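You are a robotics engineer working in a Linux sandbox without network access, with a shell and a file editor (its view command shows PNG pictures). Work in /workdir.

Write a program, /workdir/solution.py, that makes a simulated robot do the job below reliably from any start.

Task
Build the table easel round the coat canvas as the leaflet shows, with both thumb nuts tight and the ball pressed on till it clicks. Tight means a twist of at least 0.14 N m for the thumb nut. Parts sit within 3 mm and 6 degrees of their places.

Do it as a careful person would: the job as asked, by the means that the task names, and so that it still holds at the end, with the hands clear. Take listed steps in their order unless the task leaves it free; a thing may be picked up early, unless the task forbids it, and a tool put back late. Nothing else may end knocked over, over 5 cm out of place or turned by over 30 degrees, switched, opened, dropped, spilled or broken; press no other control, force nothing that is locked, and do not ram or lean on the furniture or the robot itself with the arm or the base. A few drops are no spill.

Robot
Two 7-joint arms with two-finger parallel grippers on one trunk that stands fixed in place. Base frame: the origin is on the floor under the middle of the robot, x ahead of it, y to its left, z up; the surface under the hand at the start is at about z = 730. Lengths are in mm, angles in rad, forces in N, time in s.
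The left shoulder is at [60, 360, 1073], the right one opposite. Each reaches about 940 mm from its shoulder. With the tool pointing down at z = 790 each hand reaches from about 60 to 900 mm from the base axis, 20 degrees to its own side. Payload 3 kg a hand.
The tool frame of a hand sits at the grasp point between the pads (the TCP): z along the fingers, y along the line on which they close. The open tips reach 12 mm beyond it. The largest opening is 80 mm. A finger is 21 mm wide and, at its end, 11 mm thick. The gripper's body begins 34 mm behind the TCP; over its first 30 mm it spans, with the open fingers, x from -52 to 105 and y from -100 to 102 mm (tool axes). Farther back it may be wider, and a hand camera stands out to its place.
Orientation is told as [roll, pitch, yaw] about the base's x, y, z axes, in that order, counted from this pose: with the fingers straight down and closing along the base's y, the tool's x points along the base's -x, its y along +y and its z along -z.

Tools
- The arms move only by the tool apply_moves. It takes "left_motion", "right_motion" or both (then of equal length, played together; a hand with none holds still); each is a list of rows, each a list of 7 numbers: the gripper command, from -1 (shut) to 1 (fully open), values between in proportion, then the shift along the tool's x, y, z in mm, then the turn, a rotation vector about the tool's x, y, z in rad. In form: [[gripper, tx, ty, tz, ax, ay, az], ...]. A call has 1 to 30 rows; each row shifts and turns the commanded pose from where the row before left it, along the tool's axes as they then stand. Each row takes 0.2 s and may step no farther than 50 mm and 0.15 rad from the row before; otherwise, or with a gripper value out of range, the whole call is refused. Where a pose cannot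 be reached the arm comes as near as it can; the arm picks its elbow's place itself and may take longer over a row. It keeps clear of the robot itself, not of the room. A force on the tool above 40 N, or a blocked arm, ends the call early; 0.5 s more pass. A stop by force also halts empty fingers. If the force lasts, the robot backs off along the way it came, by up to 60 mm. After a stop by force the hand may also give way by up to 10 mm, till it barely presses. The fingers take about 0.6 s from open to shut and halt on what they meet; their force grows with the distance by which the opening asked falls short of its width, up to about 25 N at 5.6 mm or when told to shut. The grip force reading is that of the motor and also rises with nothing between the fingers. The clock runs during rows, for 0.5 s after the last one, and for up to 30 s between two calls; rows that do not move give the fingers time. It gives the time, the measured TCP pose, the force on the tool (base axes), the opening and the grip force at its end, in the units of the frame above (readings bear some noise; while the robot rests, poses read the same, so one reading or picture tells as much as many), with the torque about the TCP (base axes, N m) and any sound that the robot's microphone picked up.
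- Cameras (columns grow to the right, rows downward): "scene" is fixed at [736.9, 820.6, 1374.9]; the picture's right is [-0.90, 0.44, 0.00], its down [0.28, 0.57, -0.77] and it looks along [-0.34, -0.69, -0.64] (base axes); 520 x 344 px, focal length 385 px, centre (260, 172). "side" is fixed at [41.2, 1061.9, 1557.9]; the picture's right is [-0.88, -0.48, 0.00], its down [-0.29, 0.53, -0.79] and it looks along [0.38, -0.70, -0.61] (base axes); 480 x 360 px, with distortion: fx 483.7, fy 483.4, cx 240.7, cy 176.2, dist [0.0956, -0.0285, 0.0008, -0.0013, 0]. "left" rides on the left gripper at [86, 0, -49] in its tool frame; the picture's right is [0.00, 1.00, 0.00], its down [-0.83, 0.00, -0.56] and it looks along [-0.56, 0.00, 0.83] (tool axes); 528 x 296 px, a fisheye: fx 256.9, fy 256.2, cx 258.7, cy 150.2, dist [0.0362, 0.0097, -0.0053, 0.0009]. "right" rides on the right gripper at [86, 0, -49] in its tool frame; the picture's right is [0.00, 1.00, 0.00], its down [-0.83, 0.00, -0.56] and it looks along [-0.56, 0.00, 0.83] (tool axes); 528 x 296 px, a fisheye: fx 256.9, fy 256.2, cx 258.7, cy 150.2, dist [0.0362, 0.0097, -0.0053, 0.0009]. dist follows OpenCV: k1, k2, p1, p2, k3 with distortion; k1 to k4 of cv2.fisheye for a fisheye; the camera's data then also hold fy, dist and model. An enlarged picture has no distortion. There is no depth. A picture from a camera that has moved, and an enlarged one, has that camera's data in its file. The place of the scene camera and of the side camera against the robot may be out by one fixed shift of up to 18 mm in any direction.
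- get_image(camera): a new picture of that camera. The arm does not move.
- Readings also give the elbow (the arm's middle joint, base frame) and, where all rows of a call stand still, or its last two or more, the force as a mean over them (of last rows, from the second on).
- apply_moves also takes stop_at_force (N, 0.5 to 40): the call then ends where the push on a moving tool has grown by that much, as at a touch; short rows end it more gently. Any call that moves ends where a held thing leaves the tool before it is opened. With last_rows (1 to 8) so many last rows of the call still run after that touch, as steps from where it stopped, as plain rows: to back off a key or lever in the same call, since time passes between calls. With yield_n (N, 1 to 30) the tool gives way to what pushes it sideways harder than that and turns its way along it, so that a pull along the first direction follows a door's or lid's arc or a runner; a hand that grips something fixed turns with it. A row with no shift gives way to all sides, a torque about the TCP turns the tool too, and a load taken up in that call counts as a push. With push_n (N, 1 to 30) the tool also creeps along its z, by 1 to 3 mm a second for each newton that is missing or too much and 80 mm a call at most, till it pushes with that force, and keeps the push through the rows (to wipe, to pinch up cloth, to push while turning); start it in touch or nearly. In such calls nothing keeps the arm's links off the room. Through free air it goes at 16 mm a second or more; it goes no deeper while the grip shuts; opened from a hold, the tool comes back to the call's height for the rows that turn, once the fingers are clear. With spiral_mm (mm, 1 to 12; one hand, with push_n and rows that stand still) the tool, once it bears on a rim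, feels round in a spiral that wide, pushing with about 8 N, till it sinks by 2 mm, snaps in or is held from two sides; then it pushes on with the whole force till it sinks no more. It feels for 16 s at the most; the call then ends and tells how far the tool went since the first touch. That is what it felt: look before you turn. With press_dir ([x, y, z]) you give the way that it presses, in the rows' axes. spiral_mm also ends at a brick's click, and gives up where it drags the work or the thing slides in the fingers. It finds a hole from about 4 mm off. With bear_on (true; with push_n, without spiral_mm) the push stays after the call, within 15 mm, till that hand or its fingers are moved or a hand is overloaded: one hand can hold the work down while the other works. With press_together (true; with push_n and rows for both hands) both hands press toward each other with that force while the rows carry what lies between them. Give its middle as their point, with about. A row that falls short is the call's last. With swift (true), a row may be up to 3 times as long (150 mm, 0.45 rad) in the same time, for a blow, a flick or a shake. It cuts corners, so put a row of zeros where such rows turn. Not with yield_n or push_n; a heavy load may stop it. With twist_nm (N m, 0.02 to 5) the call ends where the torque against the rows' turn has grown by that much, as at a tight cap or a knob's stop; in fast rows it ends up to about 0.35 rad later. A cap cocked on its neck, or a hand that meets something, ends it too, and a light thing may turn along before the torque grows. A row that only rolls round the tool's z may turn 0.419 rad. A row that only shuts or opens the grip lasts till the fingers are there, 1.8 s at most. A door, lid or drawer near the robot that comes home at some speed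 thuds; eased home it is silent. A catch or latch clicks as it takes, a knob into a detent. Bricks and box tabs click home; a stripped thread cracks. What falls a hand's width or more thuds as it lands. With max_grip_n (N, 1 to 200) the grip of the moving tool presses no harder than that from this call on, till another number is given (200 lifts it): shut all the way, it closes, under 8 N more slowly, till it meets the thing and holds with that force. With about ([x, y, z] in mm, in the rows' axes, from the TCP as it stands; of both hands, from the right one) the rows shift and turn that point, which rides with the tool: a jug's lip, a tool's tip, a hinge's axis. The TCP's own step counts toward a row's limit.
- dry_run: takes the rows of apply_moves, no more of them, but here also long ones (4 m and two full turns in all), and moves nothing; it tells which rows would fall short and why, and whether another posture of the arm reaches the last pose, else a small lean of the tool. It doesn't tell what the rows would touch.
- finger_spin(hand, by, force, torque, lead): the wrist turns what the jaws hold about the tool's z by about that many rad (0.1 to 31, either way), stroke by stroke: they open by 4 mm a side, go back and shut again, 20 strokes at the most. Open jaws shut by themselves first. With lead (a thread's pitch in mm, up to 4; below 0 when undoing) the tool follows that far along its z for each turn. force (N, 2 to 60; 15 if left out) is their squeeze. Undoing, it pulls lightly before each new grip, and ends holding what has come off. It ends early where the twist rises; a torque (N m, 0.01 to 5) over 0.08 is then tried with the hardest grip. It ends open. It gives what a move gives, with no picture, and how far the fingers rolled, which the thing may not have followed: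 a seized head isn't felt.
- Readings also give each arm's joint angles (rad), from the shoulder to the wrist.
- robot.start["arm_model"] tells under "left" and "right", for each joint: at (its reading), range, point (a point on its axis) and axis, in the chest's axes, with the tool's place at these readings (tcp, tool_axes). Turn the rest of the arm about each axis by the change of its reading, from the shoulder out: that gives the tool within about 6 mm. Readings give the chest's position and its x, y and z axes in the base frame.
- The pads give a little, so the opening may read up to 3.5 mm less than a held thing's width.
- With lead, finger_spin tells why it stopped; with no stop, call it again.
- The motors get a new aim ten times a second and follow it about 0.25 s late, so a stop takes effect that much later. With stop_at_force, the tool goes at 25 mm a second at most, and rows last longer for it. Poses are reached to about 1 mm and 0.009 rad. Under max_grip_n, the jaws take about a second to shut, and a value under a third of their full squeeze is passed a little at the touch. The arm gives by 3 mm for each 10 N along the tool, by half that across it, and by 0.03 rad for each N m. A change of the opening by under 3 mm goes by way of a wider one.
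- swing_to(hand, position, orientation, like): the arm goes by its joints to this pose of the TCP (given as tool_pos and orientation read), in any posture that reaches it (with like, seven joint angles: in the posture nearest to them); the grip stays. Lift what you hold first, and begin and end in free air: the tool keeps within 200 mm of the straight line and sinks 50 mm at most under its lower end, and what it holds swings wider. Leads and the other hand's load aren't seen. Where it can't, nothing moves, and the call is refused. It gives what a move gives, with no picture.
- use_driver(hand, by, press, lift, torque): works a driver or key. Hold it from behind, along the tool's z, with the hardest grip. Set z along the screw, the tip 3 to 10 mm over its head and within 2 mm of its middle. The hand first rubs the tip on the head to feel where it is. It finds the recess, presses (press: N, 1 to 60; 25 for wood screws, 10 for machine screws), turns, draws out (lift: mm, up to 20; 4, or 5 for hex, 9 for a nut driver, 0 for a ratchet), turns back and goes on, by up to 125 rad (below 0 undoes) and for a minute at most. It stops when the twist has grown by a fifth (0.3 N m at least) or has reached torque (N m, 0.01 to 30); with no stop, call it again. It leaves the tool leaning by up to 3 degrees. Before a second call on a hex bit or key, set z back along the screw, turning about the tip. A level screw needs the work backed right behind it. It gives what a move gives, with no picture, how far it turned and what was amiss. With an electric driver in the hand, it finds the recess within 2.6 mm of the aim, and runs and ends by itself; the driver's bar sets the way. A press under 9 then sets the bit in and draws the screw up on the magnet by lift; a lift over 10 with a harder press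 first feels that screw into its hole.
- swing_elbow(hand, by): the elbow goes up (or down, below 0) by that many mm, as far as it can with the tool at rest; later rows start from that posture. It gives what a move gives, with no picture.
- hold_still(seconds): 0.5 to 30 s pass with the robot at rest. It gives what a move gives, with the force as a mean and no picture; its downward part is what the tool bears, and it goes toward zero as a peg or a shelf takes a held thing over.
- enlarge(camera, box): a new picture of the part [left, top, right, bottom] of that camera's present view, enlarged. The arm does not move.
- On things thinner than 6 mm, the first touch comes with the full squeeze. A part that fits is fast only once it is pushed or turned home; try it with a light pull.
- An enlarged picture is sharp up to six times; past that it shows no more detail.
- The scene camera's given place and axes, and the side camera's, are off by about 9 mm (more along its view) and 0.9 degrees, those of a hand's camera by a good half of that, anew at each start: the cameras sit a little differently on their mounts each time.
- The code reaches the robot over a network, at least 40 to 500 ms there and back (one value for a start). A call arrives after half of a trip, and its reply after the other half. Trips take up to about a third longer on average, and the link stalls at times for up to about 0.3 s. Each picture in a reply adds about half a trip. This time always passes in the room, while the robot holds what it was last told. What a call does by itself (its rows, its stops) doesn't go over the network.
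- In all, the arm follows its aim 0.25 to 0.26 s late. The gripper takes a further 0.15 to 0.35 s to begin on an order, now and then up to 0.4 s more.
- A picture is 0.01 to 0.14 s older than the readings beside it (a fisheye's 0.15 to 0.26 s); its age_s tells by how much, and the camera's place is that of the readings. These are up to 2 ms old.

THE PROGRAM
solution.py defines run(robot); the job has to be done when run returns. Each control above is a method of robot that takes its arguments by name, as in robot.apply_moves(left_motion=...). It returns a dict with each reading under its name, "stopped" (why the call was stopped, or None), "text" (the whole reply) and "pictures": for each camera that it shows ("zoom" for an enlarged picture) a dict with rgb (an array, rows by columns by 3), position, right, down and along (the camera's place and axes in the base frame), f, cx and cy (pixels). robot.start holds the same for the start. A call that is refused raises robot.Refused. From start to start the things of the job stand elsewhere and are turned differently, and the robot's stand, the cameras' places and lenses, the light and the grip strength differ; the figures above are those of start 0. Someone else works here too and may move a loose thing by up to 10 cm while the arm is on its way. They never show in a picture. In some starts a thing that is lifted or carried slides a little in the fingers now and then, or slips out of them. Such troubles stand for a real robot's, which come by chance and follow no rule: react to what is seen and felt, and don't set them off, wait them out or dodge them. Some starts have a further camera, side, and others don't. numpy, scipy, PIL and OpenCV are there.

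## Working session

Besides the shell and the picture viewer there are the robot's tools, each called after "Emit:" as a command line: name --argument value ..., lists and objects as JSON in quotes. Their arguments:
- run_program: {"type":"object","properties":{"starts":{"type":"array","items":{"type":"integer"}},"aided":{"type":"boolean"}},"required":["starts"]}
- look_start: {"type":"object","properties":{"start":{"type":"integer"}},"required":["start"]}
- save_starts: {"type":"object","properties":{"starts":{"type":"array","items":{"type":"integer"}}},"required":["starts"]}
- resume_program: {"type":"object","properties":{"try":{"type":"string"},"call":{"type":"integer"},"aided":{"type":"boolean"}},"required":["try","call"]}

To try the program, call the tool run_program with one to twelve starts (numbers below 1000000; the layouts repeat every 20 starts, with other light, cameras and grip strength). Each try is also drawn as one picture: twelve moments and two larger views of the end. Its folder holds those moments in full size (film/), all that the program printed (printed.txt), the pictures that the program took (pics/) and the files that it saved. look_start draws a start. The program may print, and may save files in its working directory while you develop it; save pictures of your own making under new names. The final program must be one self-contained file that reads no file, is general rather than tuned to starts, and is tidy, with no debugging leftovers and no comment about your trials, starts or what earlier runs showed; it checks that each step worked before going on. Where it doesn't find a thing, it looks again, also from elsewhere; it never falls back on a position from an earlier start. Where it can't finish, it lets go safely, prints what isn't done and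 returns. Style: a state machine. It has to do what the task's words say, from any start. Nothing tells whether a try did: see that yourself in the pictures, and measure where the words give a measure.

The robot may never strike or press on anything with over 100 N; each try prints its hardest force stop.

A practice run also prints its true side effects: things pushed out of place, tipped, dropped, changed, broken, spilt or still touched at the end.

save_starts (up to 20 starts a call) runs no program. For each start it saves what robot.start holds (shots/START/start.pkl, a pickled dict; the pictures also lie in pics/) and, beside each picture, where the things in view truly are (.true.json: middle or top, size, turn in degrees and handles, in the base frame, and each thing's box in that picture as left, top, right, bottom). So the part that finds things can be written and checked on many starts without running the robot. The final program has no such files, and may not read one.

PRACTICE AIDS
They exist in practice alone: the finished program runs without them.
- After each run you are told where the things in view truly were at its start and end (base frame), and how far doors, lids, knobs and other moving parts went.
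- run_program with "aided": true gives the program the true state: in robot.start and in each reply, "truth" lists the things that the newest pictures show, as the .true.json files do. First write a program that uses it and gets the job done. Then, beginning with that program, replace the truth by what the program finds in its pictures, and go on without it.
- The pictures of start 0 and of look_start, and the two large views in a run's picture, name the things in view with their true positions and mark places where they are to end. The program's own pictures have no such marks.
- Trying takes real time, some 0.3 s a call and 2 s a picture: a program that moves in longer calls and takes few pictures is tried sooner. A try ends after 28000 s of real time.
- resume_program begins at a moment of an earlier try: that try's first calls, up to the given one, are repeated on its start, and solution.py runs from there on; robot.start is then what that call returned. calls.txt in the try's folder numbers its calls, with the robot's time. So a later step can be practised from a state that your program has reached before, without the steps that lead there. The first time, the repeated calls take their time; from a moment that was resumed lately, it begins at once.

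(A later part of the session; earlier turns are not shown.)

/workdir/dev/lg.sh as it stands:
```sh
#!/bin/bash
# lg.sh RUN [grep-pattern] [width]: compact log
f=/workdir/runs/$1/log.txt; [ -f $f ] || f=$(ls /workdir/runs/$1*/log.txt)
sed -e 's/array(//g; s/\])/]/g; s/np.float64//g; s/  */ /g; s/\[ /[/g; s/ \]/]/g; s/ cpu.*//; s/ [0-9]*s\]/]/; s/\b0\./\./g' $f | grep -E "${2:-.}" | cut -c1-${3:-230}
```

Emit:
run_program --starts '[21,23,25,30,31,32,33,34,35,38]'

```text
start 21: the program ran to its end; ended at 1527 s after 836 calls; force stops 0; side effects: ea upright0 is still touched; picture: runs/032_start21/film.png
truly, at the start (base frame, mm): easel upright middle [565.0, 217.0, 753.0], turned 110.0 degrees; brass peg middle [580.0, -75.0, 744.0], turned 44.0 degrees; easel upright middle [617.0, 217.0, 753.0], turned 110.0 degrees; brass peg middle [493.0, -176.0, 750.0], turned -5.0 degrees; easel ledge middle [687.0, 215.0, 746.0], turned -90.0 degrees; head rail middle [766.0, 253.0, 747.0], turned -99.0 degrees; easel mast middle [825.0, 216.0, 755.0], turned 159.0 degrees; coat canvas middle [820.0, -295.0, 813.0], turned -90.0 degrees; canvas clamp middle [635.0, -414.0, 738.0], turned -128.0 degrees; pencil drawer middle [613.0, -175.0, 749.0], turned -90.0 degrees; blue water pot middle [511.0, -38.0, 750.0], turned -121.0 degrees; short red brush middle [743.0, -245.0, 751.0], turned -180.0 degrees; thumb nut middle [775.0, -340.0, 745.0], turned -173.0 degrees; thumb nut middle [687.0, -409.0, 737.0], turned 179.0 degrees; ball finial middle [715.0, -141.0, 750.0], turned 2.0 degrees; easel work mat middle [690.0, -20.0, 744.0], turned -90.0 degrees
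truly, at the end (base frame, mm): easel upright middle [698.0, 129.0, 745.0], turned 72.0 degrees; brass peg middle [761.0, -69.0, 816.0], turned 91.0 degrees; easel upright middle [777.0, -67.0, 861.0], turned -90.0 degrees; brass peg middle [710.0, 69.0, 782.0], turned 142.0 degrees; easel ledge middle [759.0, -19.0, 824.0], turned -89.0 degrees; head rail middle [798.0, -17.0, 917.0], turned 76.0 degrees; easel mast middle [825.0, 216.0, 755.0], turned 158.0 degrees; coat canvas middle [820.0, -295.0, 813.0], turned -90.0 degrees; canvas clamp middle [635.0, -414.0, 738.0], turned -128.0 degrees; pencil drawer middle [613.0, -175.0, 749.0], turned -90.0 degrees; blue water pot middle [510.0, -38.0, 750.0], turned -121.0 degrees; short red brush middle [743.0, -245.0, 751.0], turned -180.0 degrees; thumb nut middle [775.0, -340.0, 745.0], turned -173.0 degrees; thumb nut middle [687.0, -409.0, 737.0], turned 179.0 degrees; ball finial middle [715.0, -141.0, 750.0], turned 2.0 degrees; easel work mat middle [690.0, -20.0, 744.0], turned -90.0 degrees
INSERT: the ledge does not find its way in
INSERT: the ledge met something on its way in
INSERT: the ledge met something on its way in
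INSERT: the ledge does not find its way in
INSERT: the ledge does not find its way in
The head rail is not in its place.
PICK: the rail is no longer where it was
PICK: the rail is no longer where it was
PICK: the rail is no longer where it was
PICK: the rail is no longer where it was
PICK: the fingers shut to 13 mm on a part that is 18 mm wide
capped
stopped as asked

start 23: the program ran to its end; ended at 1767 s after 1017 calls; force stops 0; side effects: none; picture: runs/032_start23/film.png
truly, at the start (base frame, mm): easel upright middle [465.0, 367.0, 753.0], turned 109.0 degrees; brass peg middle [807.0, -103.0, 750.0], turned -29.0 degrees; easel upright middle [517.0, 367.0, 753.0], turned 109.0 degrees; brass peg middle [400.0, -22.0, 750.0], turned -147.0 degrees; easel ledge middle [587.0, 365.0, 746.0], turned -90.0 degrees; head rail middle [665.0, 365.0, 747.0], turned -90.0 degrees; easel mast middle [725.0, 366.0, 755.0], turned 162.0 degrees; coat canvas middle [720.0, -145.0, 813.0], turned -90.0 degrees; canvas clamp middle [786.0, -188.0, 742.0], turned 123.0 degrees; pencil drawer middle [445.0, 197.0, 749.0], turned -1.0 degrees; blue water pot middle [452.0, -241.0, 745.0], turned -53.0 degrees; short red brush middle [643.0, -95.0, 751.0], turned -180.0 degrees; thumb nut middle [543.0, 2.0, 745.0], turned 171.0 degrees; thumb nut middle [641.0, -233.0, 741.0], turned 179.0 degrees; ball finial middle [477.0, 31.0, 750.0], turned 151.0 degrees; easel box middle [638.0, 130.0, 770.0], turned -90.0 degrees
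truly, at the end (base frame, mm): easel upright middle [676.0, 180.0, 861.0], turned -90.0 degrees; brass peg middle [660.0, 80.0, 816.0], turned 93.0 degrees; easel upright middle [676.0, 80.0, 861.0], turned -90.0 degrees; brass peg middle [660.0, 180.0, 816.0], turned -92.0 degrees; easel ledge middle [659.0, 130.0, 831.0], turned -90.0 degrees; head rail middle [686.0, 129.0, 925.0], turned 90.0 degrees; easel mast middle [694.0, 129.0, 968.0], turned -90.0 degrees; coat canvas middle [662.0, 130.0, 910.0], turned -90.0 degrees; canvas clamp middle [685.0, 129.0, 987.0], turned -90.0 degrees; pencil drawer middle [613.0, 130.0, 757.0], turned -90.0 degrees; blue water pot middle [588.0, 68.0, 790.0], turned 145.0 degrees; short red brush middle [582.0, 154.0, 788.0], turned 0.0 degrees; thumb nut middle [543.0, 2.0, 745.0], turned 171.0 degrees; thumb nut middle [641.0, -233.0, 741.0], turned 179.0 degrees; ball finial middle [705.0, 129.0, 1018.0], turned 52.0 degrees
PICK: the ledge is no longer where it was
INSERT: the ledge does not find its way in
CARRY: the rail slipped out of the fingers
RECOVER: the left arm did not get there: stopped in row 1 (left hand): the held thing left the tool; the commanded pose is now the measured one
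The easel is built.

start 25: the program ran to its end; ended at 842 s after 439 calls; force stops 0; side effects: ea rail is still touched; picture: runs/032_start25/film.png
truly, at the start (base frame, mm): easel upright middle [415.0, 417.0, 753.0], turned 106.0 degrees; brass peg middle [636.0, -98.0, 744.0], turned -138.0 degrees; easel upright middle [467.0, 417.0, 753.0], turned 106.0 degrees; brass peg middle [444.0, -94.0, 744.0], turned 7.0 degrees; easel ledge middle [571.0, 411.0, 746.0], turned -70.0 degrees; head rail middle [757.0, 455.0, 743.0], turned -115.0 degrees; easel mast middle [675.0, 416.0, 755.0], turned 152.0 degrees; coat canvas middle [670.0, -95.0, 813.0], turned -90.0 degrees; canvas clamp middle [459.0, 28.0, 746.0], turned 73.0 degrees; pencil drawer middle [438.0, 201.0, 749.0], turned -29.0 degrees; blue water pot middle [389.0, 24.0, 753.0], turned 165.0 degrees; short red brush middle [593.0, -45.0, 751.0], turned -180.0 degrees; thumb nut middle [722.0, -138.0, 741.0], turned -87.0 degrees; thumb nut middle [475.0, -229.0, 737.0], turned 13.0 degrees; ball finial middle [501.0, -154.0, 750.0], turned 77.0 degrees; easel box middle [588.0, 180.0, 770.0], turned -90.0 degrees
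truly, at the end (base frame, mm): easel upright middle [626.0, 230.0, 861.0], turned -90.0 degrees; brass peg middle [609.0, 130.0, 816.0], turned -71.0 degrees; easel upright middle [626.0, 130.0, 861.0], turned -90.0 degrees; brass peg middle [610.0, 230.0, 816.0], turned -96.0 degrees; easel ledge middle [609.0, 180.0, 831.0], turned -90.0 degrees; head rail middle [757.0, 455.0, 802.0], turned -115.0 degrees; easel mast middle [675.0, 416.0, 755.0], turned 157.0 degrees; coat canvas middle [631.0, -395.0, 805.0], turned -90.0 degrees; canvas clamp middle [459.0, 28.0, 746.0], turned 73.0 degrees; pencil drawer middle [438.0, 201.0, 749.0], turned -29.0 degrees; blue water pot middle [389.0, 24.0, 753.0], turned 165.0 degrees; short red brush middle [593.0, -45.0, 751.0], turned -180.0 degrees; thumb nut middle [722.0, -138.0, 741.0], turned -87.0 degrees; thumb nut middle [475.0, -229.0, 737.0], turned 13.0 degrees; ball finial middle [501.0, -154.0, 750.0], turned 77.0 degrees; easel leaflet middle [860.0, 201.0, 863.0], turned -85.0 degrees
HAND_OVER: the hands find no place to meet
HAND_OVER: the hands find no place to meet
HAND_OVER: the hands find no place to meet
HAND_OVER: the hands find no place to meet
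HAND_OVER: the hands find no place to meet
HAND_OVER: the hands find no place to meet
HAND_OVER: the hands find no place to meet
HAND_OVER: the hands find no place to meet
HAND_OVER: the hands find no place to meet
HAND_OVER: the hands find no place to meet
capped
stopped as asked

start 30: the program ran to its end; ended at 2514 s after 1357 calls; force stops 0; side effects: none; picture: runs/032_start30/film.png
truly, at the start (base frame, mm): easel upright middle [515.0, 317.0, 753.0], turned 109.0 degrees; brass peg middle [458.0, -32.0, 750.0], turned 29.0 degrees; easel upright middle [567.0, 317.0, 753.0], turned 109.0 degrees; brass peg middle [808.0, -232.0, 744.0], turned -75.0 degrees; easel ledge middle [628.0, 373.0, 746.0], turned 87.0 degrees; head rail middle [705.0, 258.0, 747.0], turned 104.0 degrees; easel mast middle [775.0, 316.0, 755.0], turned 156.0 degrees; coat canvas middle [770.0, -195.0, 813.0], turned -90.0 degrees; canvas clamp middle [573.0, 156.0, 746.0], turned -176.0 degrees; pencil drawer middle [637.0, -312.0, 746.0], turned -34.0 degrees; blue water pot middle [513.0, 106.0, 753.0], turned -78.0 degrees; short red brush middle [693.0, -145.0, 751.0], turned -180.0 degrees; thumb nut middle [560.0, -157.0, 745.0], turned -131.0 degrees; thumb nut middle [528.0, -279.0, 739.0], turned 1.0 degrees; ball finial middle [483.0, -303.0, 742.0], turned 94.0 degrees; easel box middle [687.0, 80.0, 770.0], turned -90.0 degrees
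truly, at the end (base frame, mm): easel upright middle [726.0, 130.0, 861.0], turned -92.0 degrees; brass peg middle [711.0, 31.0, 816.0], turned 64.0 degrees; easel upright middle [726.0, 31.0, 861.0], turned -91.0 degrees; easel ledge middle [709.0, 80.0, 831.0], turned -90.0 degrees; head rail middle [735.0, 81.0, 925.0], turned 91.0 degrees; easel mast middle [743.0, 81.0, 968.0], turned -89.0 degrees; coat canvas middle [711.0, 81.0, 910.0], turned -90.0 degrees; canvas clamp middle [733.0, 80.0, 987.0], turned -90.0 degrees; pencil drawer middle [637.0, -313.0, 746.0], turned -33.0 degrees; blue water pot middle [513.0, 106.0, 753.0], turned -78.0 degrees; short red brush middle [693.0, -145.0, 751.0], turned -180.0 degrees; thumb nut middle [737.0, 31.0, 940.0], turned -66.0 degrees; thumb nut middle [737.0, 130.0, 940.0], turned 12.0 degrees; ball finial middle [837.0, 49.0, 742.0], turned -68.0 degrees; easel leaflet middle [952.0, 156.0, 863.0], turned -88.0 degrees; easel box middle [687.0, 81.0, 770.0], turned -90.0 degrees
INSERT: the clamp does not find its way in
INSERT: the clamp does not find its way in
CONFIRM: the ball did not go in
The ball is not in its place.
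FIND: the ball cannot be gripped where it lies
FIND: the ball cannot be gripped where it lies
FIND: the ball cannot be gripped where it lies
FIND: the ball cannot be gripped where it lies
FIND: the ball cannot be gripped where it lies
FIND: the ball cannot be gripped where it lies
FIND: the ball cannot be gripped where it lies
capped
stopped as asked

start 31: the program ran to its end; ended at 2439 s after 1243 calls; force stops 0; side effects: none; picture: runs/032_start31/film.png
truly, at the start (base frame, mm): easel upright middle [515.0, 317.0, 753.0], turned 105.0 degrees; brass peg middle [594.0, -182.0, 745.0], turned -92.0 degrees; easel upright middle [567.0, 317.0, 753.0], turned 105.0 degrees; brass peg middle [740.0, -239.0, 744.0], turned 56.0 degrees; easel ledge middle [625.0, 273.0, 746.0], turned -85.0 degrees; head rail middle [696.0, 290.0, 747.0], turned 85.0 degrees; easel mast middle [775.0, 316.0, 755.0], turned 147.0 degrees; coat canvas middle [770.0, -195.0, 813.0], turned -90.0 degrees; canvas clamp middle [524.0, 57.0, 746.0], turned 106.0 degrees; pencil drawer middle [473.0, -154.0, 749.0], turned -14.0 degrees; blue water pot middle [689.0, -282.0, 749.0], turned -103.0 degrees; short red brush middle [693.0, -145.0, 751.0], turned -180.0 degrees; thumb nut middle [487.0, 0.0, 745.0], turned 132.0 degrees; thumb nut middle [445.0, 66.0, 737.0], turned 96.0 degrees; ball finial middle [656.0, -137.0, 750.0], turned 97.0 degrees; easel box middle [687.0, 80.0, 770.0], turned -90.0 degrees
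truly, at the end (base frame, mm): easel upright middle [726.0, 130.0, 861.0], turned -92.0 degrees; brass peg middle [711.0, 31.0, 816.0], turned 94.0 degrees; easel upright middle [727.0, 31.0, 861.0], turned -91.0 degrees; brass peg middle [710.0, 131.0, 816.0], turned -95.0 degrees; easel ledge middle [709.0, 80.0, 831.0], turned -90.0 degrees; head rail middle [736.0, 81.0, 925.0], turned 91.0 degrees; easel mast middle [744.0, 81.0, 968.0], turned -89.0 degrees; coat canvas middle [712.0, 80.0, 910.0], turned -89.0 degrees; canvas clamp middle [735.0, 80.0, 987.0], turned -89.0 degrees; pencil drawer middle [663.0, 80.0, 757.0], turned -90.0 degrees; blue water pot middle [639.0, 18.0, 790.0], turned 137.0 degrees; short red brush middle [631.0, 103.0, 788.0], turned 1.0 degrees; thumb nut middle [738.0, 31.0, 940.0], turned -148.0 degrees; thumb nut middle [737.0, 130.0, 940.0], turned 79.0 degrees; ball finial middle [754.0, 81.0, 1018.0], turned -13.0 degrees
PUSH: the fingers cannot get at the ball
PUSH: the fingers cannot get at the ball
PUSH: the fingers cannot get at the ball
The easel is built.

start 32: the program ran to its end; ended at 2310 s after 1055 calls; force stops 0; side effects: none; picture: runs/032_start32/film.png
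truly, at the start (base frame, mm): easel upright middle [365.0, 267.0, 753.0], turned 112.0 degrees; brass peg middle [319.0, -346.0, 750.0], turned -163.0 degrees; easel upright middle [417.0, 267.0, 753.0], turned 112.0 degrees; brass peg middle [578.0, -224.0, 744.0], turned -173.0 degrees; easel ledge middle [487.0, 265.0, 746.0], turned -90.0 degrees; head rail middle [592.0, 288.0, 747.0], turned -91.0 degrees; easel mast middle [625.0, 266.0, 755.0], turned 161.0 degrees; coat canvas middle [620.0, -245.0, 813.0], turned -90.0 degrees; canvas clamp middle [685.0, -237.0, 742.0], turned -148.0 degrees; pencil drawer middle [467.0, -364.0, 746.0], turned 123.0 degrees; blue water pot middle [300.0, -268.0, 745.0], turned -55.0 degrees; short red brush middle [543.0, -195.0, 751.0], turned -180.0 degrees; thumb nut middle [408.0, 113.0, 745.0], turned -127.0 degrees; thumb nut middle [502.0, -136.0, 745.0], turned -98.0 degrees; ball finial middle [390.0, -27.0, 750.0], turned 68.0 degrees; easel box middle [537.0, 30.0, 770.0], turned -90.0 degrees
truly, at the end (base frame, mm): easel upright middle [576.0, 80.0, 861.0], turned -90.0 degrees; brass peg middle [560.0, 80.0, 816.0], turned -110.0 degrees; easel upright middle [576.0, -20.0, 861.0], turned -90.0 degrees; brass peg middle [560.0, -20.0, 816.0], turned 91.0 degrees; easel ledge middle [559.0, 30.0, 831.0], turned -90.0 degrees; head rail middle [585.0, 30.0, 925.0], turned 90.0 degrees; easel mast middle [594.0, 30.0, 968.0], turned -90.0 degrees; coat canvas middle [562.0, 31.0, 910.0], turned -90.0 degrees; canvas clamp middle [585.0, 30.0, 987.0], turned -90.0 degrees; pencil drawer middle [513.0, 30.0, 757.0], turned -90.0 degrees; blue water pot middle [488.0, -32.0, 790.0], turned 83.0 degrees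; short red brush middle [480.0, 53.0, 788.0], turned 0.0 degrees; thumb nut middle [408.0, 113.0, 745.0], turned -127.0 degrees; thumb nut middle [502.0, -136.0, 745.0], turned -98.0 degrees; ball finial middle [605.0, 30.0, 1018.0], turned -20.0 degrees
PICK: the fingers met something on their way
The easel is built.

start 33: the program ran to its end; ended at 2380 s after 1293 calls; force stops 0; side effects: none; picture: runs/032_start33/film.png
truly, at the start (base frame, mm): easel upright middle [465.0, 217.0, 753.0], turned 107.0 degrees; brass peg middle [666.0, -381.0, 750.0], turned -32.0 degrees; easel upright middle [517.0, 217.0, 753.0], turned 107.0 degrees; brass peg middle [463.0, -59.0, 744.0], turned 50.0 degrees; easel ledge middle [587.0, 215.0, 746.0], turned -90.0 degrees; head rail middle [659.0, 171.0, 747.0], turned 76.0 degrees; easel mast middle [725.0, 216.0, 755.0], turned 157.0 degrees; coat canvas middle [720.0, -295.0, 813.0], turned -90.0 degrees; canvas clamp middle [581.0, -368.0, 746.0], turned 128.0 degrees; pencil drawer middle [480.0, 35.0, 749.0], turned 140.0 degrees; blue water pot middle [487.0, -159.0, 753.0], turned 41.0 degrees; short red brush middle [643.0, -245.0, 751.0], turned -180.0 degrees; thumb nut middle [492.0, -382.0, 741.0], turned 2.0 degrees; thumb nut middle [540.0, -441.0, 737.0], turned -74.0 degrees; ball finial middle [567.0, -167.0, 750.0], turned -28.0 degrees; easel box middle [638.0, -20.0, 770.0], turned -90.0 degrees
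truly, at the end (base frame, mm): easel upright middle [677.0, 29.0, 861.0], turned -90.0 degrees; brass peg middle [662.0, 29.0, 816.0], turned 84.0 degrees; easel upright middle [681.0, -70.0, 861.0], turned -89.0 degrees; brass peg middle [665.0, -71.0, 816.0], turned -110.0 degrees; easel ledge middle [662.0, -21.0, 831.0], turned -88.0 degrees; head rail middle [688.0, -20.0, 925.0], turned 93.0 degrees; easel mast middle [697.0, -19.0, 968.0], turned -87.0 degrees; coat canvas middle [664.0, -21.0, 910.0], turned -88.0 degrees; canvas clamp middle [687.0, -20.0, 987.0], turned -88.0 degrees; pencil drawer middle [616.0, -23.0, 757.0], turned -88.0 degrees; blue water pot middle [593.0, -86.0, 790.0], turned -160.0 degrees; short red brush middle [584.0, 1.0, 788.0], turned 2.0 degrees; thumb nut middle [692.0, -69.0, 940.0], turned 26.0 degrees; thumb nut middle [689.0, 30.0, 940.0], turned 17.0 degrees; ball finial middle [706.0, -19.0, 1018.0], turned -54.0 degrees
CONFIRM: the mast did not go in
CONFIRM: the mast did not go in
PUSH: the fingers cannot get at the ball
PUSH: the fingers cannot get at the ball
PUSH: the fingers cannot get at the ball
The easel is built.

start 34: the program ran to its end; ended at 2768 s after 1183 calls; force stops 0; side effects: ea brush is still touched; picture: runs/032_start34/film.png
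truly, at the start (base frame, mm): easel upright middle [465.0, 317.0, 753.0], turned 109.0 degrees; brass peg middle [750.0, -244.0, 744.0], turned -75.0 degrees; easel upright middle [517.0, 317.0, 753.0], turned 109.0 degrees; brass peg middle [499.0, -12.0, 744.0], turned -63.0 degrees; easel ledge middle [587.0, 315.0, 746.0], turned -90.0 degrees; head rail middle [642.0, 416.0, 747.0], turned 92.0 degrees; easel mast middle [725.0, 316.0, 755.0], turned 154.0 degrees; coat canvas middle [720.0, -195.0, 813.0], turned -90.0 degrees; canvas clamp middle [440.0, -259.0, 743.0], turned -23.0 degrees; pencil drawer middle [513.0, -75.0, 749.0], turned -90.0 degrees; blue water pot middle [403.0, -38.0, 749.0], turned -33.0 degrees; short red brush middle [643.0, -145.0, 751.0], turned -180.0 degrees; thumb nut middle [603.0, -277.0, 740.0], turned -25.0 degrees; thumb nut middle [673.0, -213.0, 745.0], turned -12.0 degrees; ball finial middle [486.0, 36.0, 750.0], turned -123.0 degrees; easel box middle [637.0, 80.0, 770.0], turned -90.0 degrees
truly, at the end (base frame, mm): easel upright middle [676.0, 130.0, 861.0], turned -92.0 degrees; easel upright middle [676.0, 31.0, 861.0], turned -91.0 degrees; brass peg middle [661.0, 31.0, 816.0], turned 92.0 degrees; easel ledge middle [659.0, 80.0, 831.0], turned -90.0 degrees; head rail middle [685.0, 81.0, 925.0], turned -89.0 degrees; easel mast middle [694.0, 81.0, 968.0], turned -89.0 degrees; coat canvas middle [661.0, 80.0, 910.0], turned -89.0 degrees; canvas clamp middle [684.0, 82.0, 987.0], turned -89.0 degrees; pencil drawer middle [613.0, 80.0, 757.0], turned -90.0 degrees; blue water pot middle [589.0, 18.0, 790.0], turned 172.0 degrees; short red brush middle [643.0, -145.0, 812.0], turned -180.0 degrees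; thumb nut middle [687.0, 130.0, 940.0], turned -29.0 degrees; thumb nut middle [688.0, 31.0, 940.0], turned -30.0 degrees; ball finial middle [704.0, 82.0, 1018.0], turned 154.0 degrees; easel box middle [638.0, 80.0, 770.0], turned -90.0 degrees; easel work mat middle [590.0, 80.0, 744.0], turned -90.0 degrees
PICK: the fingers met something on their way
PUT_DOWN: the right arm finds no clear way
PUT_DOWN: the right arm finds no clear way
PUT_DOWN: the right arm finds no clear way
PUT_DOWN: the right arm finds no clear way
PUT_DOWN: the right arm finds no clear way
PUT_DOWN: the right arm finds no clear way
PUT_DOWN: the right arm finds no clear way
PUT_DOWN: the right arm finds no clear way
PUT_DOWN: the right arm finds no clear way
capped
stopped as asked

start 35: the program ran to its end; ended at 1327 s after 588 calls; force stops 0; side effects: none; picture: runs/032_start35/film.png
truly, at the start (base frame, mm): easel upright middle [565.0, 367.0, 753.0], turned 109.0 degrees; brass peg middle [749.0, -229.0, 739.0], turned -125.0 degrees; easel upright middle [617.0, 367.0, 753.0], turned 109.0 degrees; brass peg middle [849.0, 41.0, 745.0], turned 29.0 degrees; easel ledge middle [686.0, 354.0, 746.0], turned 74.0 degrees; head rail middle [778.0, 456.0, 747.0], turned -2.0 degrees; easel mast middle [825.0, 366.0, 755.0], turned 156.0 degrees; coat canvas middle [820.0, -145.0, 813.0], turned -90.0 degrees; canvas clamp middle [799.0, -1.0, 750.0], turned -15.0 degrees; pencil drawer middle [547.0, 2.0, 749.0], turned -2.0 degrees; blue water pot middle [636.0, -232.0, 750.0], turned -41.0 degrees; short red brush middle [743.0, -95.0, 751.0], turned -180.0 degrees; thumb nut middle [525.0, -191.0, 745.0], turned -133.0 degrees; thumb nut middle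 [559.0, -277.0, 737.0], turned 116.0 degrees; ball finial middle [689.0, -14.0, 750.0], turned -107.0 degrees; easel box middle [738.0, 130.0, 770.0], turned -90.0 degrees
truly, at the end (base frame, mm): easel upright middle [778.0, 180.0, 861.0], turned -90.0 degrees; brass peg middle [749.0, -229.0, 739.0], turned -124.0 degrees; easel upright middle [776.0, 80.0, 861.0], turned -90.0 degrees; brass peg middle [849.0, 41.0, 745.0], turned 29.0 degrees; easel ledge middle [686.0, 354.0, 746.0], turned 75.0 degrees; head rail middle [778.0, 456.0, 747.0], turned -1.0 degrees; easel mast middle [825.0, 366.0, 755.0], turned 157.0 degrees; coat canvas middle [820.0, -145.0, 813.0], turned -90.0 degrees; canvas clamp middle [799.0, -1.0, 750.0], turned -15.0 degrees; pencil drawer middle [547.0, 2.0, 749.0], turned -1.0 degrees; blue water pot middle [636.0, -232.0, 750.0], turned -41.0 degrees; short red brush middle [743.0, -95.0, 751.0], turned -180.0 degrees; thumb nut middle [525.0, -191.0, 745.0], turned -133.0 degrees; thumb nut middle [559.0, -277.0, 737.0], turned 116.0 degrees; ball finial middle [689.0, -14.0, 750.0], turned -107.0 degrees; easel box middle [737.0, 130.0, 770.0], turned -90.0 degrees
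FIND: the right peg cannot be gripped where it lies
FIND: the right peg cannot be gripped where it lies
FIND: the right peg cannot be gripped where it lies
FIND: the right peg cannot be gripped where it lies
FIND: the right peg cannot be gripped where it lies
FIND: the right peg cannot be gripped where it lies
FIND: the right peg cannot be gripped where it lies
FIND: the right peg cannot be gripped where it lies
FIND: the right peg cannot be gripped where it lies
FIND: the right peg cannot be gripped where it lies
capped
stopped as asked

start 38: the program ran to its end; ended at 2708 s after 1238 calls; force stops 0; side effects: none; picture: runs/032_start38/film.png
truly, at the start (base frame, mm): easel upright middle [365.0, 317.0, 753.0], turned 106.0 degrees; brass peg middle [341.0, 32.0, 744.0], turned -81.0 degrees; easel upright middle [417.0, 317.0, 753.0], turned 106.0 degrees; brass peg middle [503.0, -36.0, 744.0], turned -137.0 degrees; easel ledge middle [495.0, 333.0, 746.0], turned -104.0 degrees; head rail middle [565.0, 315.0, 747.0], turned -90.0 degrees; easel mast middle [625.0, 316.0, 755.0], turned 151.0 degrees; coat canvas middle [620.0, -195.0, 813.0], turned -90.0 degrees; canvas clamp middle [607.0, -75.0, 751.0], turned -90.0 degrees; pencil drawer middle [344.0, -290.0, 747.0], turned 157.0 degrees; blue water pot middle [504.0, -331.0, 745.0], turned -4.0 degrees; short red brush middle [543.0, -145.0, 751.0], turned -180.0 degrees; thumb nut middle [456.0, -85.0, 745.0], turned 167.0 degrees; thumb nut middle [330.0, -85.0, 745.0], turned -47.0 degrees; ball finial middle [725.0, -211.0, 742.0], turned 174.0 degrees; easel box middle [538.0, 80.0, 770.0], turned -90.0 degrees
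truly, at the end (base frame, mm): easel upright middle [576.0, 130.0, 861.0], turned -92.0 degrees; brass peg middle [561.0, 31.0, 816.0], turned -91.0 degrees; easel upright middle [576.0, 30.0, 861.0], turned -92.0 degrees; brass peg middle [561.0, 130.0, 816.0], turned -90.0 degrees; easel ledge middle [559.0, 80.0, 831.0], turned -90.0 degrees; head rail middle [585.0, 81.0, 925.0], turned -90.0 degrees; easel mast middle [594.0, 81.0, 968.0], turned -90.0 degrees; coat canvas middle [562.0, 80.0, 910.0], turned -90.0 degrees; canvas clamp middle [584.0, 81.0, 987.0], turned -90.0 degrees; pencil drawer middle [513.0, 80.0, 757.0], turned -90.0 degrees; blue water pot middle [488.0, 18.0, 790.0], turned -177.0 degrees; short red brush middle [481.0, 104.0, 788.0], turned 0.0 degrees; thumb nut middle [587.0, 30.0, 940.0], turned -145.0 degrees; thumb nut middle [587.0, 130.0, 940.0], turned 12.0 degrees; ball finial middle [604.0, 81.0, 1018.0], turned 166.0 degrees
CONFIRM: the mast did not go in
The easel is built.
```

```bash
cd /workdir; ls runs/032_start38; for s in 21 23 25 30 31 32 33 34 35 38; do echo == $s; tail -n 1 runs/032_start$s/log.txt; done; grep -h -A3 "ball INSERT" runs/032_start{23,31,32,33,34,38,30}/log.txt | cut -c1-200 | head -5; grep -h heard runs/032_start*/log.txt | cut -d']' -f2- | sort | uniq -c | sort -rn | cut -c1-400 | head -20
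```

```text
calls.txt
ck
film
film.png
log.txt
pics
printed.txt
replies.txt
snap
solution.py
== 21
[836 1527s] == head_rail RECOVER cpu 467 real 2381 mem 308
== 23
[1017 1767s] == - DONE cpu 414 real 2388 mem 311
== 25
[439 842s] == head_rail RECOVER cpu 1097 real 2796 mem 310
== 30
[1357 2514s] == ball RECOVER cpu 520 real 3141 mem 308
== 31
[1243 2439s] == - DONE cpu 505 real 3065 mem 310
== 32
[1055 2310s] == - DONE cpu 643 real 3107 mem 308
== 33
[1293 2380s] == - DONE cpu 457 real 2957 mem 302
== 34
[1183 2768s] == brush RECOVER cpu 625 real 3358 mem 313
== 35
[588 1326s] == right_peg RECOVER cpu 359 real 1773 mem 308
== 38
[1238 2708s] == - DONE cpu 494 real 3109 mem 307
[744 1280s] == ball INSERT cpu 322 real 1897 mem 311
[746 1288s]   fed 6.1 1 [0.32 0.5  0.  ] aside [0. 0. 0.] F [ 0.19  0.2  -0.47]
[747 1294s]   pressed (np.float64(-1.294322718737476), array([ 0.09, -0.18,  0.  ])) [ 0.96 -0.18 21.52]
[747 1294s] heard ['heard: snap']
--
    108  heard []
      6  heard ['heard: snap']
```

View /workdir/runs/032_start38/film.png

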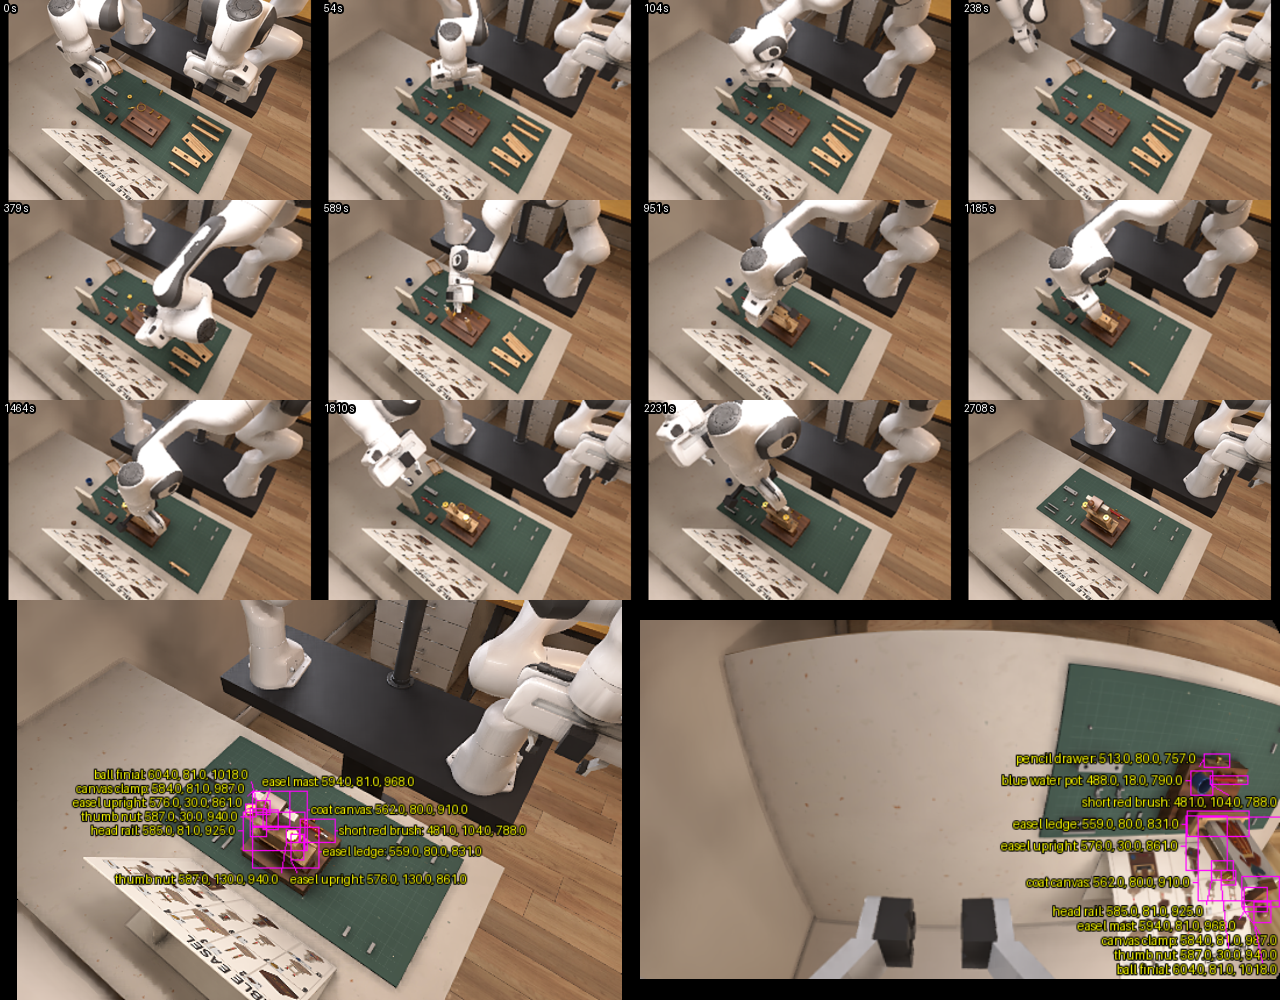

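```bash
cd /workdir; dev/lg.sh 032_start21 '.' 200 | awk '/== ledge FIND/{f=1} f' | grep -v 'easel \[' | head -120
```

```text
[303] == ledge FIND
[311] lay flat ledge .12 -.58 (.95, .95)
[311] part [698.93 214.94 737.39 -.01 . -.01] plan direct left 1.61 2.9 grip [-12.5 45. 20.24 104.09 -104.09 37.89] z [-. -.64 -.77] 67
[311] == ledge PICK
[318] last look [.02 .07 -.06 .03 .03 .03] .93 289
[321] closed 50.2 51 [.71 .24 .72 .06 .01 .11] [-.2 -.3 -.7]
[322] == ledge CARRY
[322] route direct 1.55 z [-.11 -.64 -.76] x [.09 -.76 .64] 61 2
[325] == ledge ALIGN
[339] in hand [.48 -.72 -.21 .15 -.25 -.52] .79
[340] box [1.18 .23 -.03 -. . .3] .76 1379
[340] joint [-.02 .32 .08 -.08 .09 -.03] supports [[.12, -.26, -.12, .05, .11, -1.], [.2 , -.11, -.19, -.23, .51, 2.39]]
[340] == ledge INSERT
[343] caught 96.25 1 [.58 -.36 .] aside [. . .] F [-.23 .2 .88]
[345] caught 96.37 2 [.66 .66 .] aside [-.33 .3 .] F [.65 -. .4]
[347] caught 96.4 3 [.25 -.16 .] aside [.06 -.63 .] F [-.08 -.1 -.11]
[349] caught 96.41 4 [.96 1.46 .] aside [.47 .62 .] F [-.13 -.3 .18]
[351] caught 95.37 5 [-.6 1.92 .] aside [-.89 -.16 .] F [-.06 -.3 .4]
[353] caught 95.98 6 [1.53 1.51 .] aside [.85 -.54 .] F [.58 -.2 -.52]
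[355] caught 96.04 7 [.51 2.41 .] aside [-.29 1.06 .] F [-.44 .9 .24]
[357] fed 93.02 8 [-.06 -1.88 .] aside [-.55 -1.06 .] F [.33 .1 -.15]
[359] fed 93.4 1 [.81 -1.03 .] aside [. . .] F [.39 .8 1.47]
[360] caught 86.61 1 [1.54 -1.09 .] aside [. . .] F [-.8 .5 1.3]
[362] caught 86.65 2 [.95 -.6 .] aside [-.12 .07 .] F [-.27 .4 -.24]
[364] caught 86.58 3 [1.17 -.49 .] aside [-.16 .13 .] F [.4 .4 .06]
[366] caught 86.54 4 [.92 -.3 .] aside [-.1 .19 .] F [.23 1. .54]
[368] caught 86.36 5 [1.05 -. .] aside [-.07 .34 .] F [.01 1. .61]
[370] caught 86.28 6 [1.11 -. .] aside [-.06 .49 .] F [-.37 .5 1.16]
[372] caught 86.11 7 [1.33 .1 .] aside [-.12 .57 .] F [.88 -. .23]
[374] caught 86.32 8 [1.1 .18 .] aside [.01 .57 .] F [.2 .3 .74]
[376] caught 86.1 9 [1.47 -.01 .] aside [.04 .61 .] F [.83 -.1 .53]
[378] caught 86.44 10 [1.69 -.74 .] aside [.17 .6 .] F [.04 -.4 .41]
[380] caught 86.23 11 [1.96 -.21 .] aside [.17 .54 .] F [.09 1. .12]
[382] caught 85.78 12 [1.32 .47 .] aside [.18 .69 .] F [-.25 .7 .37]
[384] caught 85.74 13 [1.73 .47 .] aside [.15 .79 .] F [.51 .9 -.02]
[386] caught 86.01 14 [1.44 .63 .] aside [.22 .93 .] F [.26 .3 -.37]
[387] TROUBLE the ledge does not find its way in
[387] == ledge RECOVER
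[388] == ledge CARRY
[388] route direct 2.94 z [-.11 -.65 -.75] x [.08 -.76 .64] 61 2
[388] == ledge ALIGN
[399] in hand [.05 -.48 -.82 -.33 5.7 -.25] .78
[400] box [.42 .07 . . . .04] .77 1349
[400] joint [-.18 .37 .1 -.14 .06 -.01] supports [[.05, -.35, -.15, .1 , .15, -1.12], [.4 , . , .12, .92, 1.25, 2.78]]
[400] == ledge CARRY
[400] route direct 3.39 z [-.13 -.56 -.82] x [.06 -.83 .56] 61 2
[401] == ledge ALIGN
[414] in hand [-. .28 -.05 -.25 .08 -.37] .8
[415] box [.22 .01 .07 . . -.07] .84 1060
[415] joint [-.16 -.1 .21 -.13 .08 .08] supports [[-.14, -.12, -.09, .02, .17, -.23], [.83, -.16, .04, 1.29, .4 , -.74]]
[415] == ledge INSERT
[417] TROUBLE the ledge met something on its way in
[417] == ledge RECOVER
[418] == ledge CARRY
[418] route direct 4.16 z [-.11 -.55 -.83] x [.05 -.83 .55] 61 2
[418] == ledge ALIGN
[431] in hand [-.23 -.05 -.37 -.01 -.17 -.01] .77
[432] box [.15 .12 .04 . . .02] .83 1154
[432] joint [-.02 .31 .07 -.06 .01 .04] supports [[-.17, -.11, -.09, -.01, .21, .29], [-.03, -.07, .05, .98, .86, -.8]]
[432] == ledge INSERT
[434] TROUBLE the ledge met something on its way in
[434] == ledge RECOVER
[435] == ledge CARRY
[435] route hand_over 1.53 z [-1. .02 -.08] x [-.08 .02 1.] 63.0 0
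[435] == ledge HAND_OVER
[451] in hand [.66 -.31 .8 -.02 -2.28 -.08] .81
[458] closed 50.9 51 [.35 .27 .29 .03 .19 -.06] [-1.1 .7 .1]
[459] released [.7 .1 -.6] 63.3
[461] == ledge CARRY
[461] route direct .29 z [-.07 .87 -.49] x [-.13 -.49 -.86] 61 0
[464] == ledge ALIGN
[478] in hand [4.12 .43 1.99 -.02 -2.45 .15] .85
[479] box [-.72 .54 .01 . . -.] .91 1323
[479] joint [.12 -.09 -.08 .04 -.01 .02] supports [[.04, -.07, -.16, .25, .24, 1.1], [.02, .06, -.07, .18, .8 , .24]]
[479] == ledge CARRY
[479] route direct .22 z [-.08 .85 -.53] x [-.12 -.53 -.84] 61 0
[480] == ledge ALIGN
[491] in hand [-.08 .61 -.38 -.2 .03 .19] .84
[492] box [-.59 .14 .03 . -. -.05] .86 1191
[492] joint [.07 -.02 .01 .01 -.09 .04] supports [[.19, -.11, -.21, .32, .48, .37], [-.26, .18, -.05, -.25, .85, -.12]]
[492] == ledge INSERT
[495] caught 96.06 1 [.09 -1.1 .] aside [. . .] F [-1.06 .01 .34]
[497] caught 96.32 2 [-.94 .09 .] aside [-.66 .61 .] F [-.09 -.3 -.11]
[499] caught 96.28 3 [-.05 -1.85 .] aside [.11 -1.27 .] F [.35 .5 .36]
[501] caught 96.48 4 [1.25 -.05 .] aside [.95 1.24 .] F [-.27 .2 -.24]
[503] caught 95.28 5 [-2. -1.84 .] aside [-1.77 -.31 .] F [.56 .1 .29]
[505] caught 96.18 6 [1.28 -1.65 .] aside [1.7 -1.08 .] F [-.41 -.7 .04]
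[507] caught 96.38 7 [-1.07 1.14 .] aside [-.57 2.13 .] F [-.21 1. .07]
[509] caught 95.98 8 [-1.04 -3.26 .] aside [-1.1 -2.11 .] F [-.21 .3 .07]
[511] caught 96.32 9 [2.57 -.18 .] aside [2.39 .87 .] F [-.05 -.9 .3]
[513] caught 96.24 10 [-2.67 -.27 .] aside [-2.5 1.03 .] F [.03 -.4 1.12]
[515] caught 96.2 11 [1.05 -2.87 .] aside [1.21 -2.58 .] F [-.32 .3 .76]
[517] caught 96.6 12 [.33 2.71 .] aside [.89 2.85 .] F [-.4 -.8 1.26]
[519] caught 95.87 13 [-3.13 -2.46 .] aside [-2.7 -1.56 .] F [.52 -.1 -.12]
[521] caught 96.23 14 [2.66 -1.54 .] aside [3.17 -.7 .] F [-.53 .1 -.49]
[522] TROUBLE the ledge does not find its way in
[522] == ledge RECOVER
[523] == ledge CARRY
[523] route direct 1.34 z [-.08 .84 -.53] x [-.12 -.54 -.83] 61 0
[523] == ledge ALIGN
[534] in hand [.22 -.3 .18 -.06 .17 .1] .85
[535] box [-.24 .08 .01 . -. -.05] .87 1186
[535] joint [-.07 -.11 .05 -.02 -.02 -.02] supports [[.21, -.01, -.24, .21, .37, .34], [-.28, .22, -.07, -.32, .03, -.02]]
[535] == ledge INSERT
[538] caught 95.93 1 [.28 -1.52 .] aside [. . .] F [-.54 -.29 .23]
[540] caught 95.97 2 [-.12 -1.05 .] aside [-.66 .61 .] F [.92 .39 1.35]
[542] caught 95.86 3 [.49 -1.95 .] aside [.11 -1.27 .] F [.18 .8 .23]
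[544] caught 95.96 4 [1.5 .79 .] aside [.95 1.24 .] F [.94 -.41 1.15]
[546] caught 95.98 5 [-1.23 -1.17 .] aside [-1.77 -.31 .] F [-.31 .2 .76]
[548] caught 95.88 6 [1.68 -2.51 .] aside [1.7 -1.08 .] F [-.4 .9 .04]
[550] caught 96.26 7 [-.78 .96 .] aside [-.57 2.13 .] F [.11 .2 1.33]
[552] caught 95.1 8 [-.45 -3.23 .] aside [-1.1 -2.11 .] F [.89 -.21 .84]
[554] caught 96.24 9 [3.45 -1.44 .] aside [2.39 .87 .] F [-.13 .2 .18]
[556] caught 95.91 10 [-1.64 .16 .] aside [-2.5 1.03 .] F [-.63 -.39 .82]
[558] caught 95.9 11 [2.02 -2.84 .] aside [1.21 -2.58 .] F [.81 .59 .72]
[560] caught 96.3 12 [1.32 2.07 .] aside [.89 2.85 .] F [.23 .4 .54]
[562] caught 95.85 13 [-1.89 -2.13 .] aside [-2.7 -1.56 .] F [.84 .49 1.23]
[564] caught 95.99 14 [3.26 -.9 .] aside [3.17 -.7 .] F [-1.47 .02 .39]
[565] TROUBLE the ledge does not find its way in
[565] == ledge RECOVER
```

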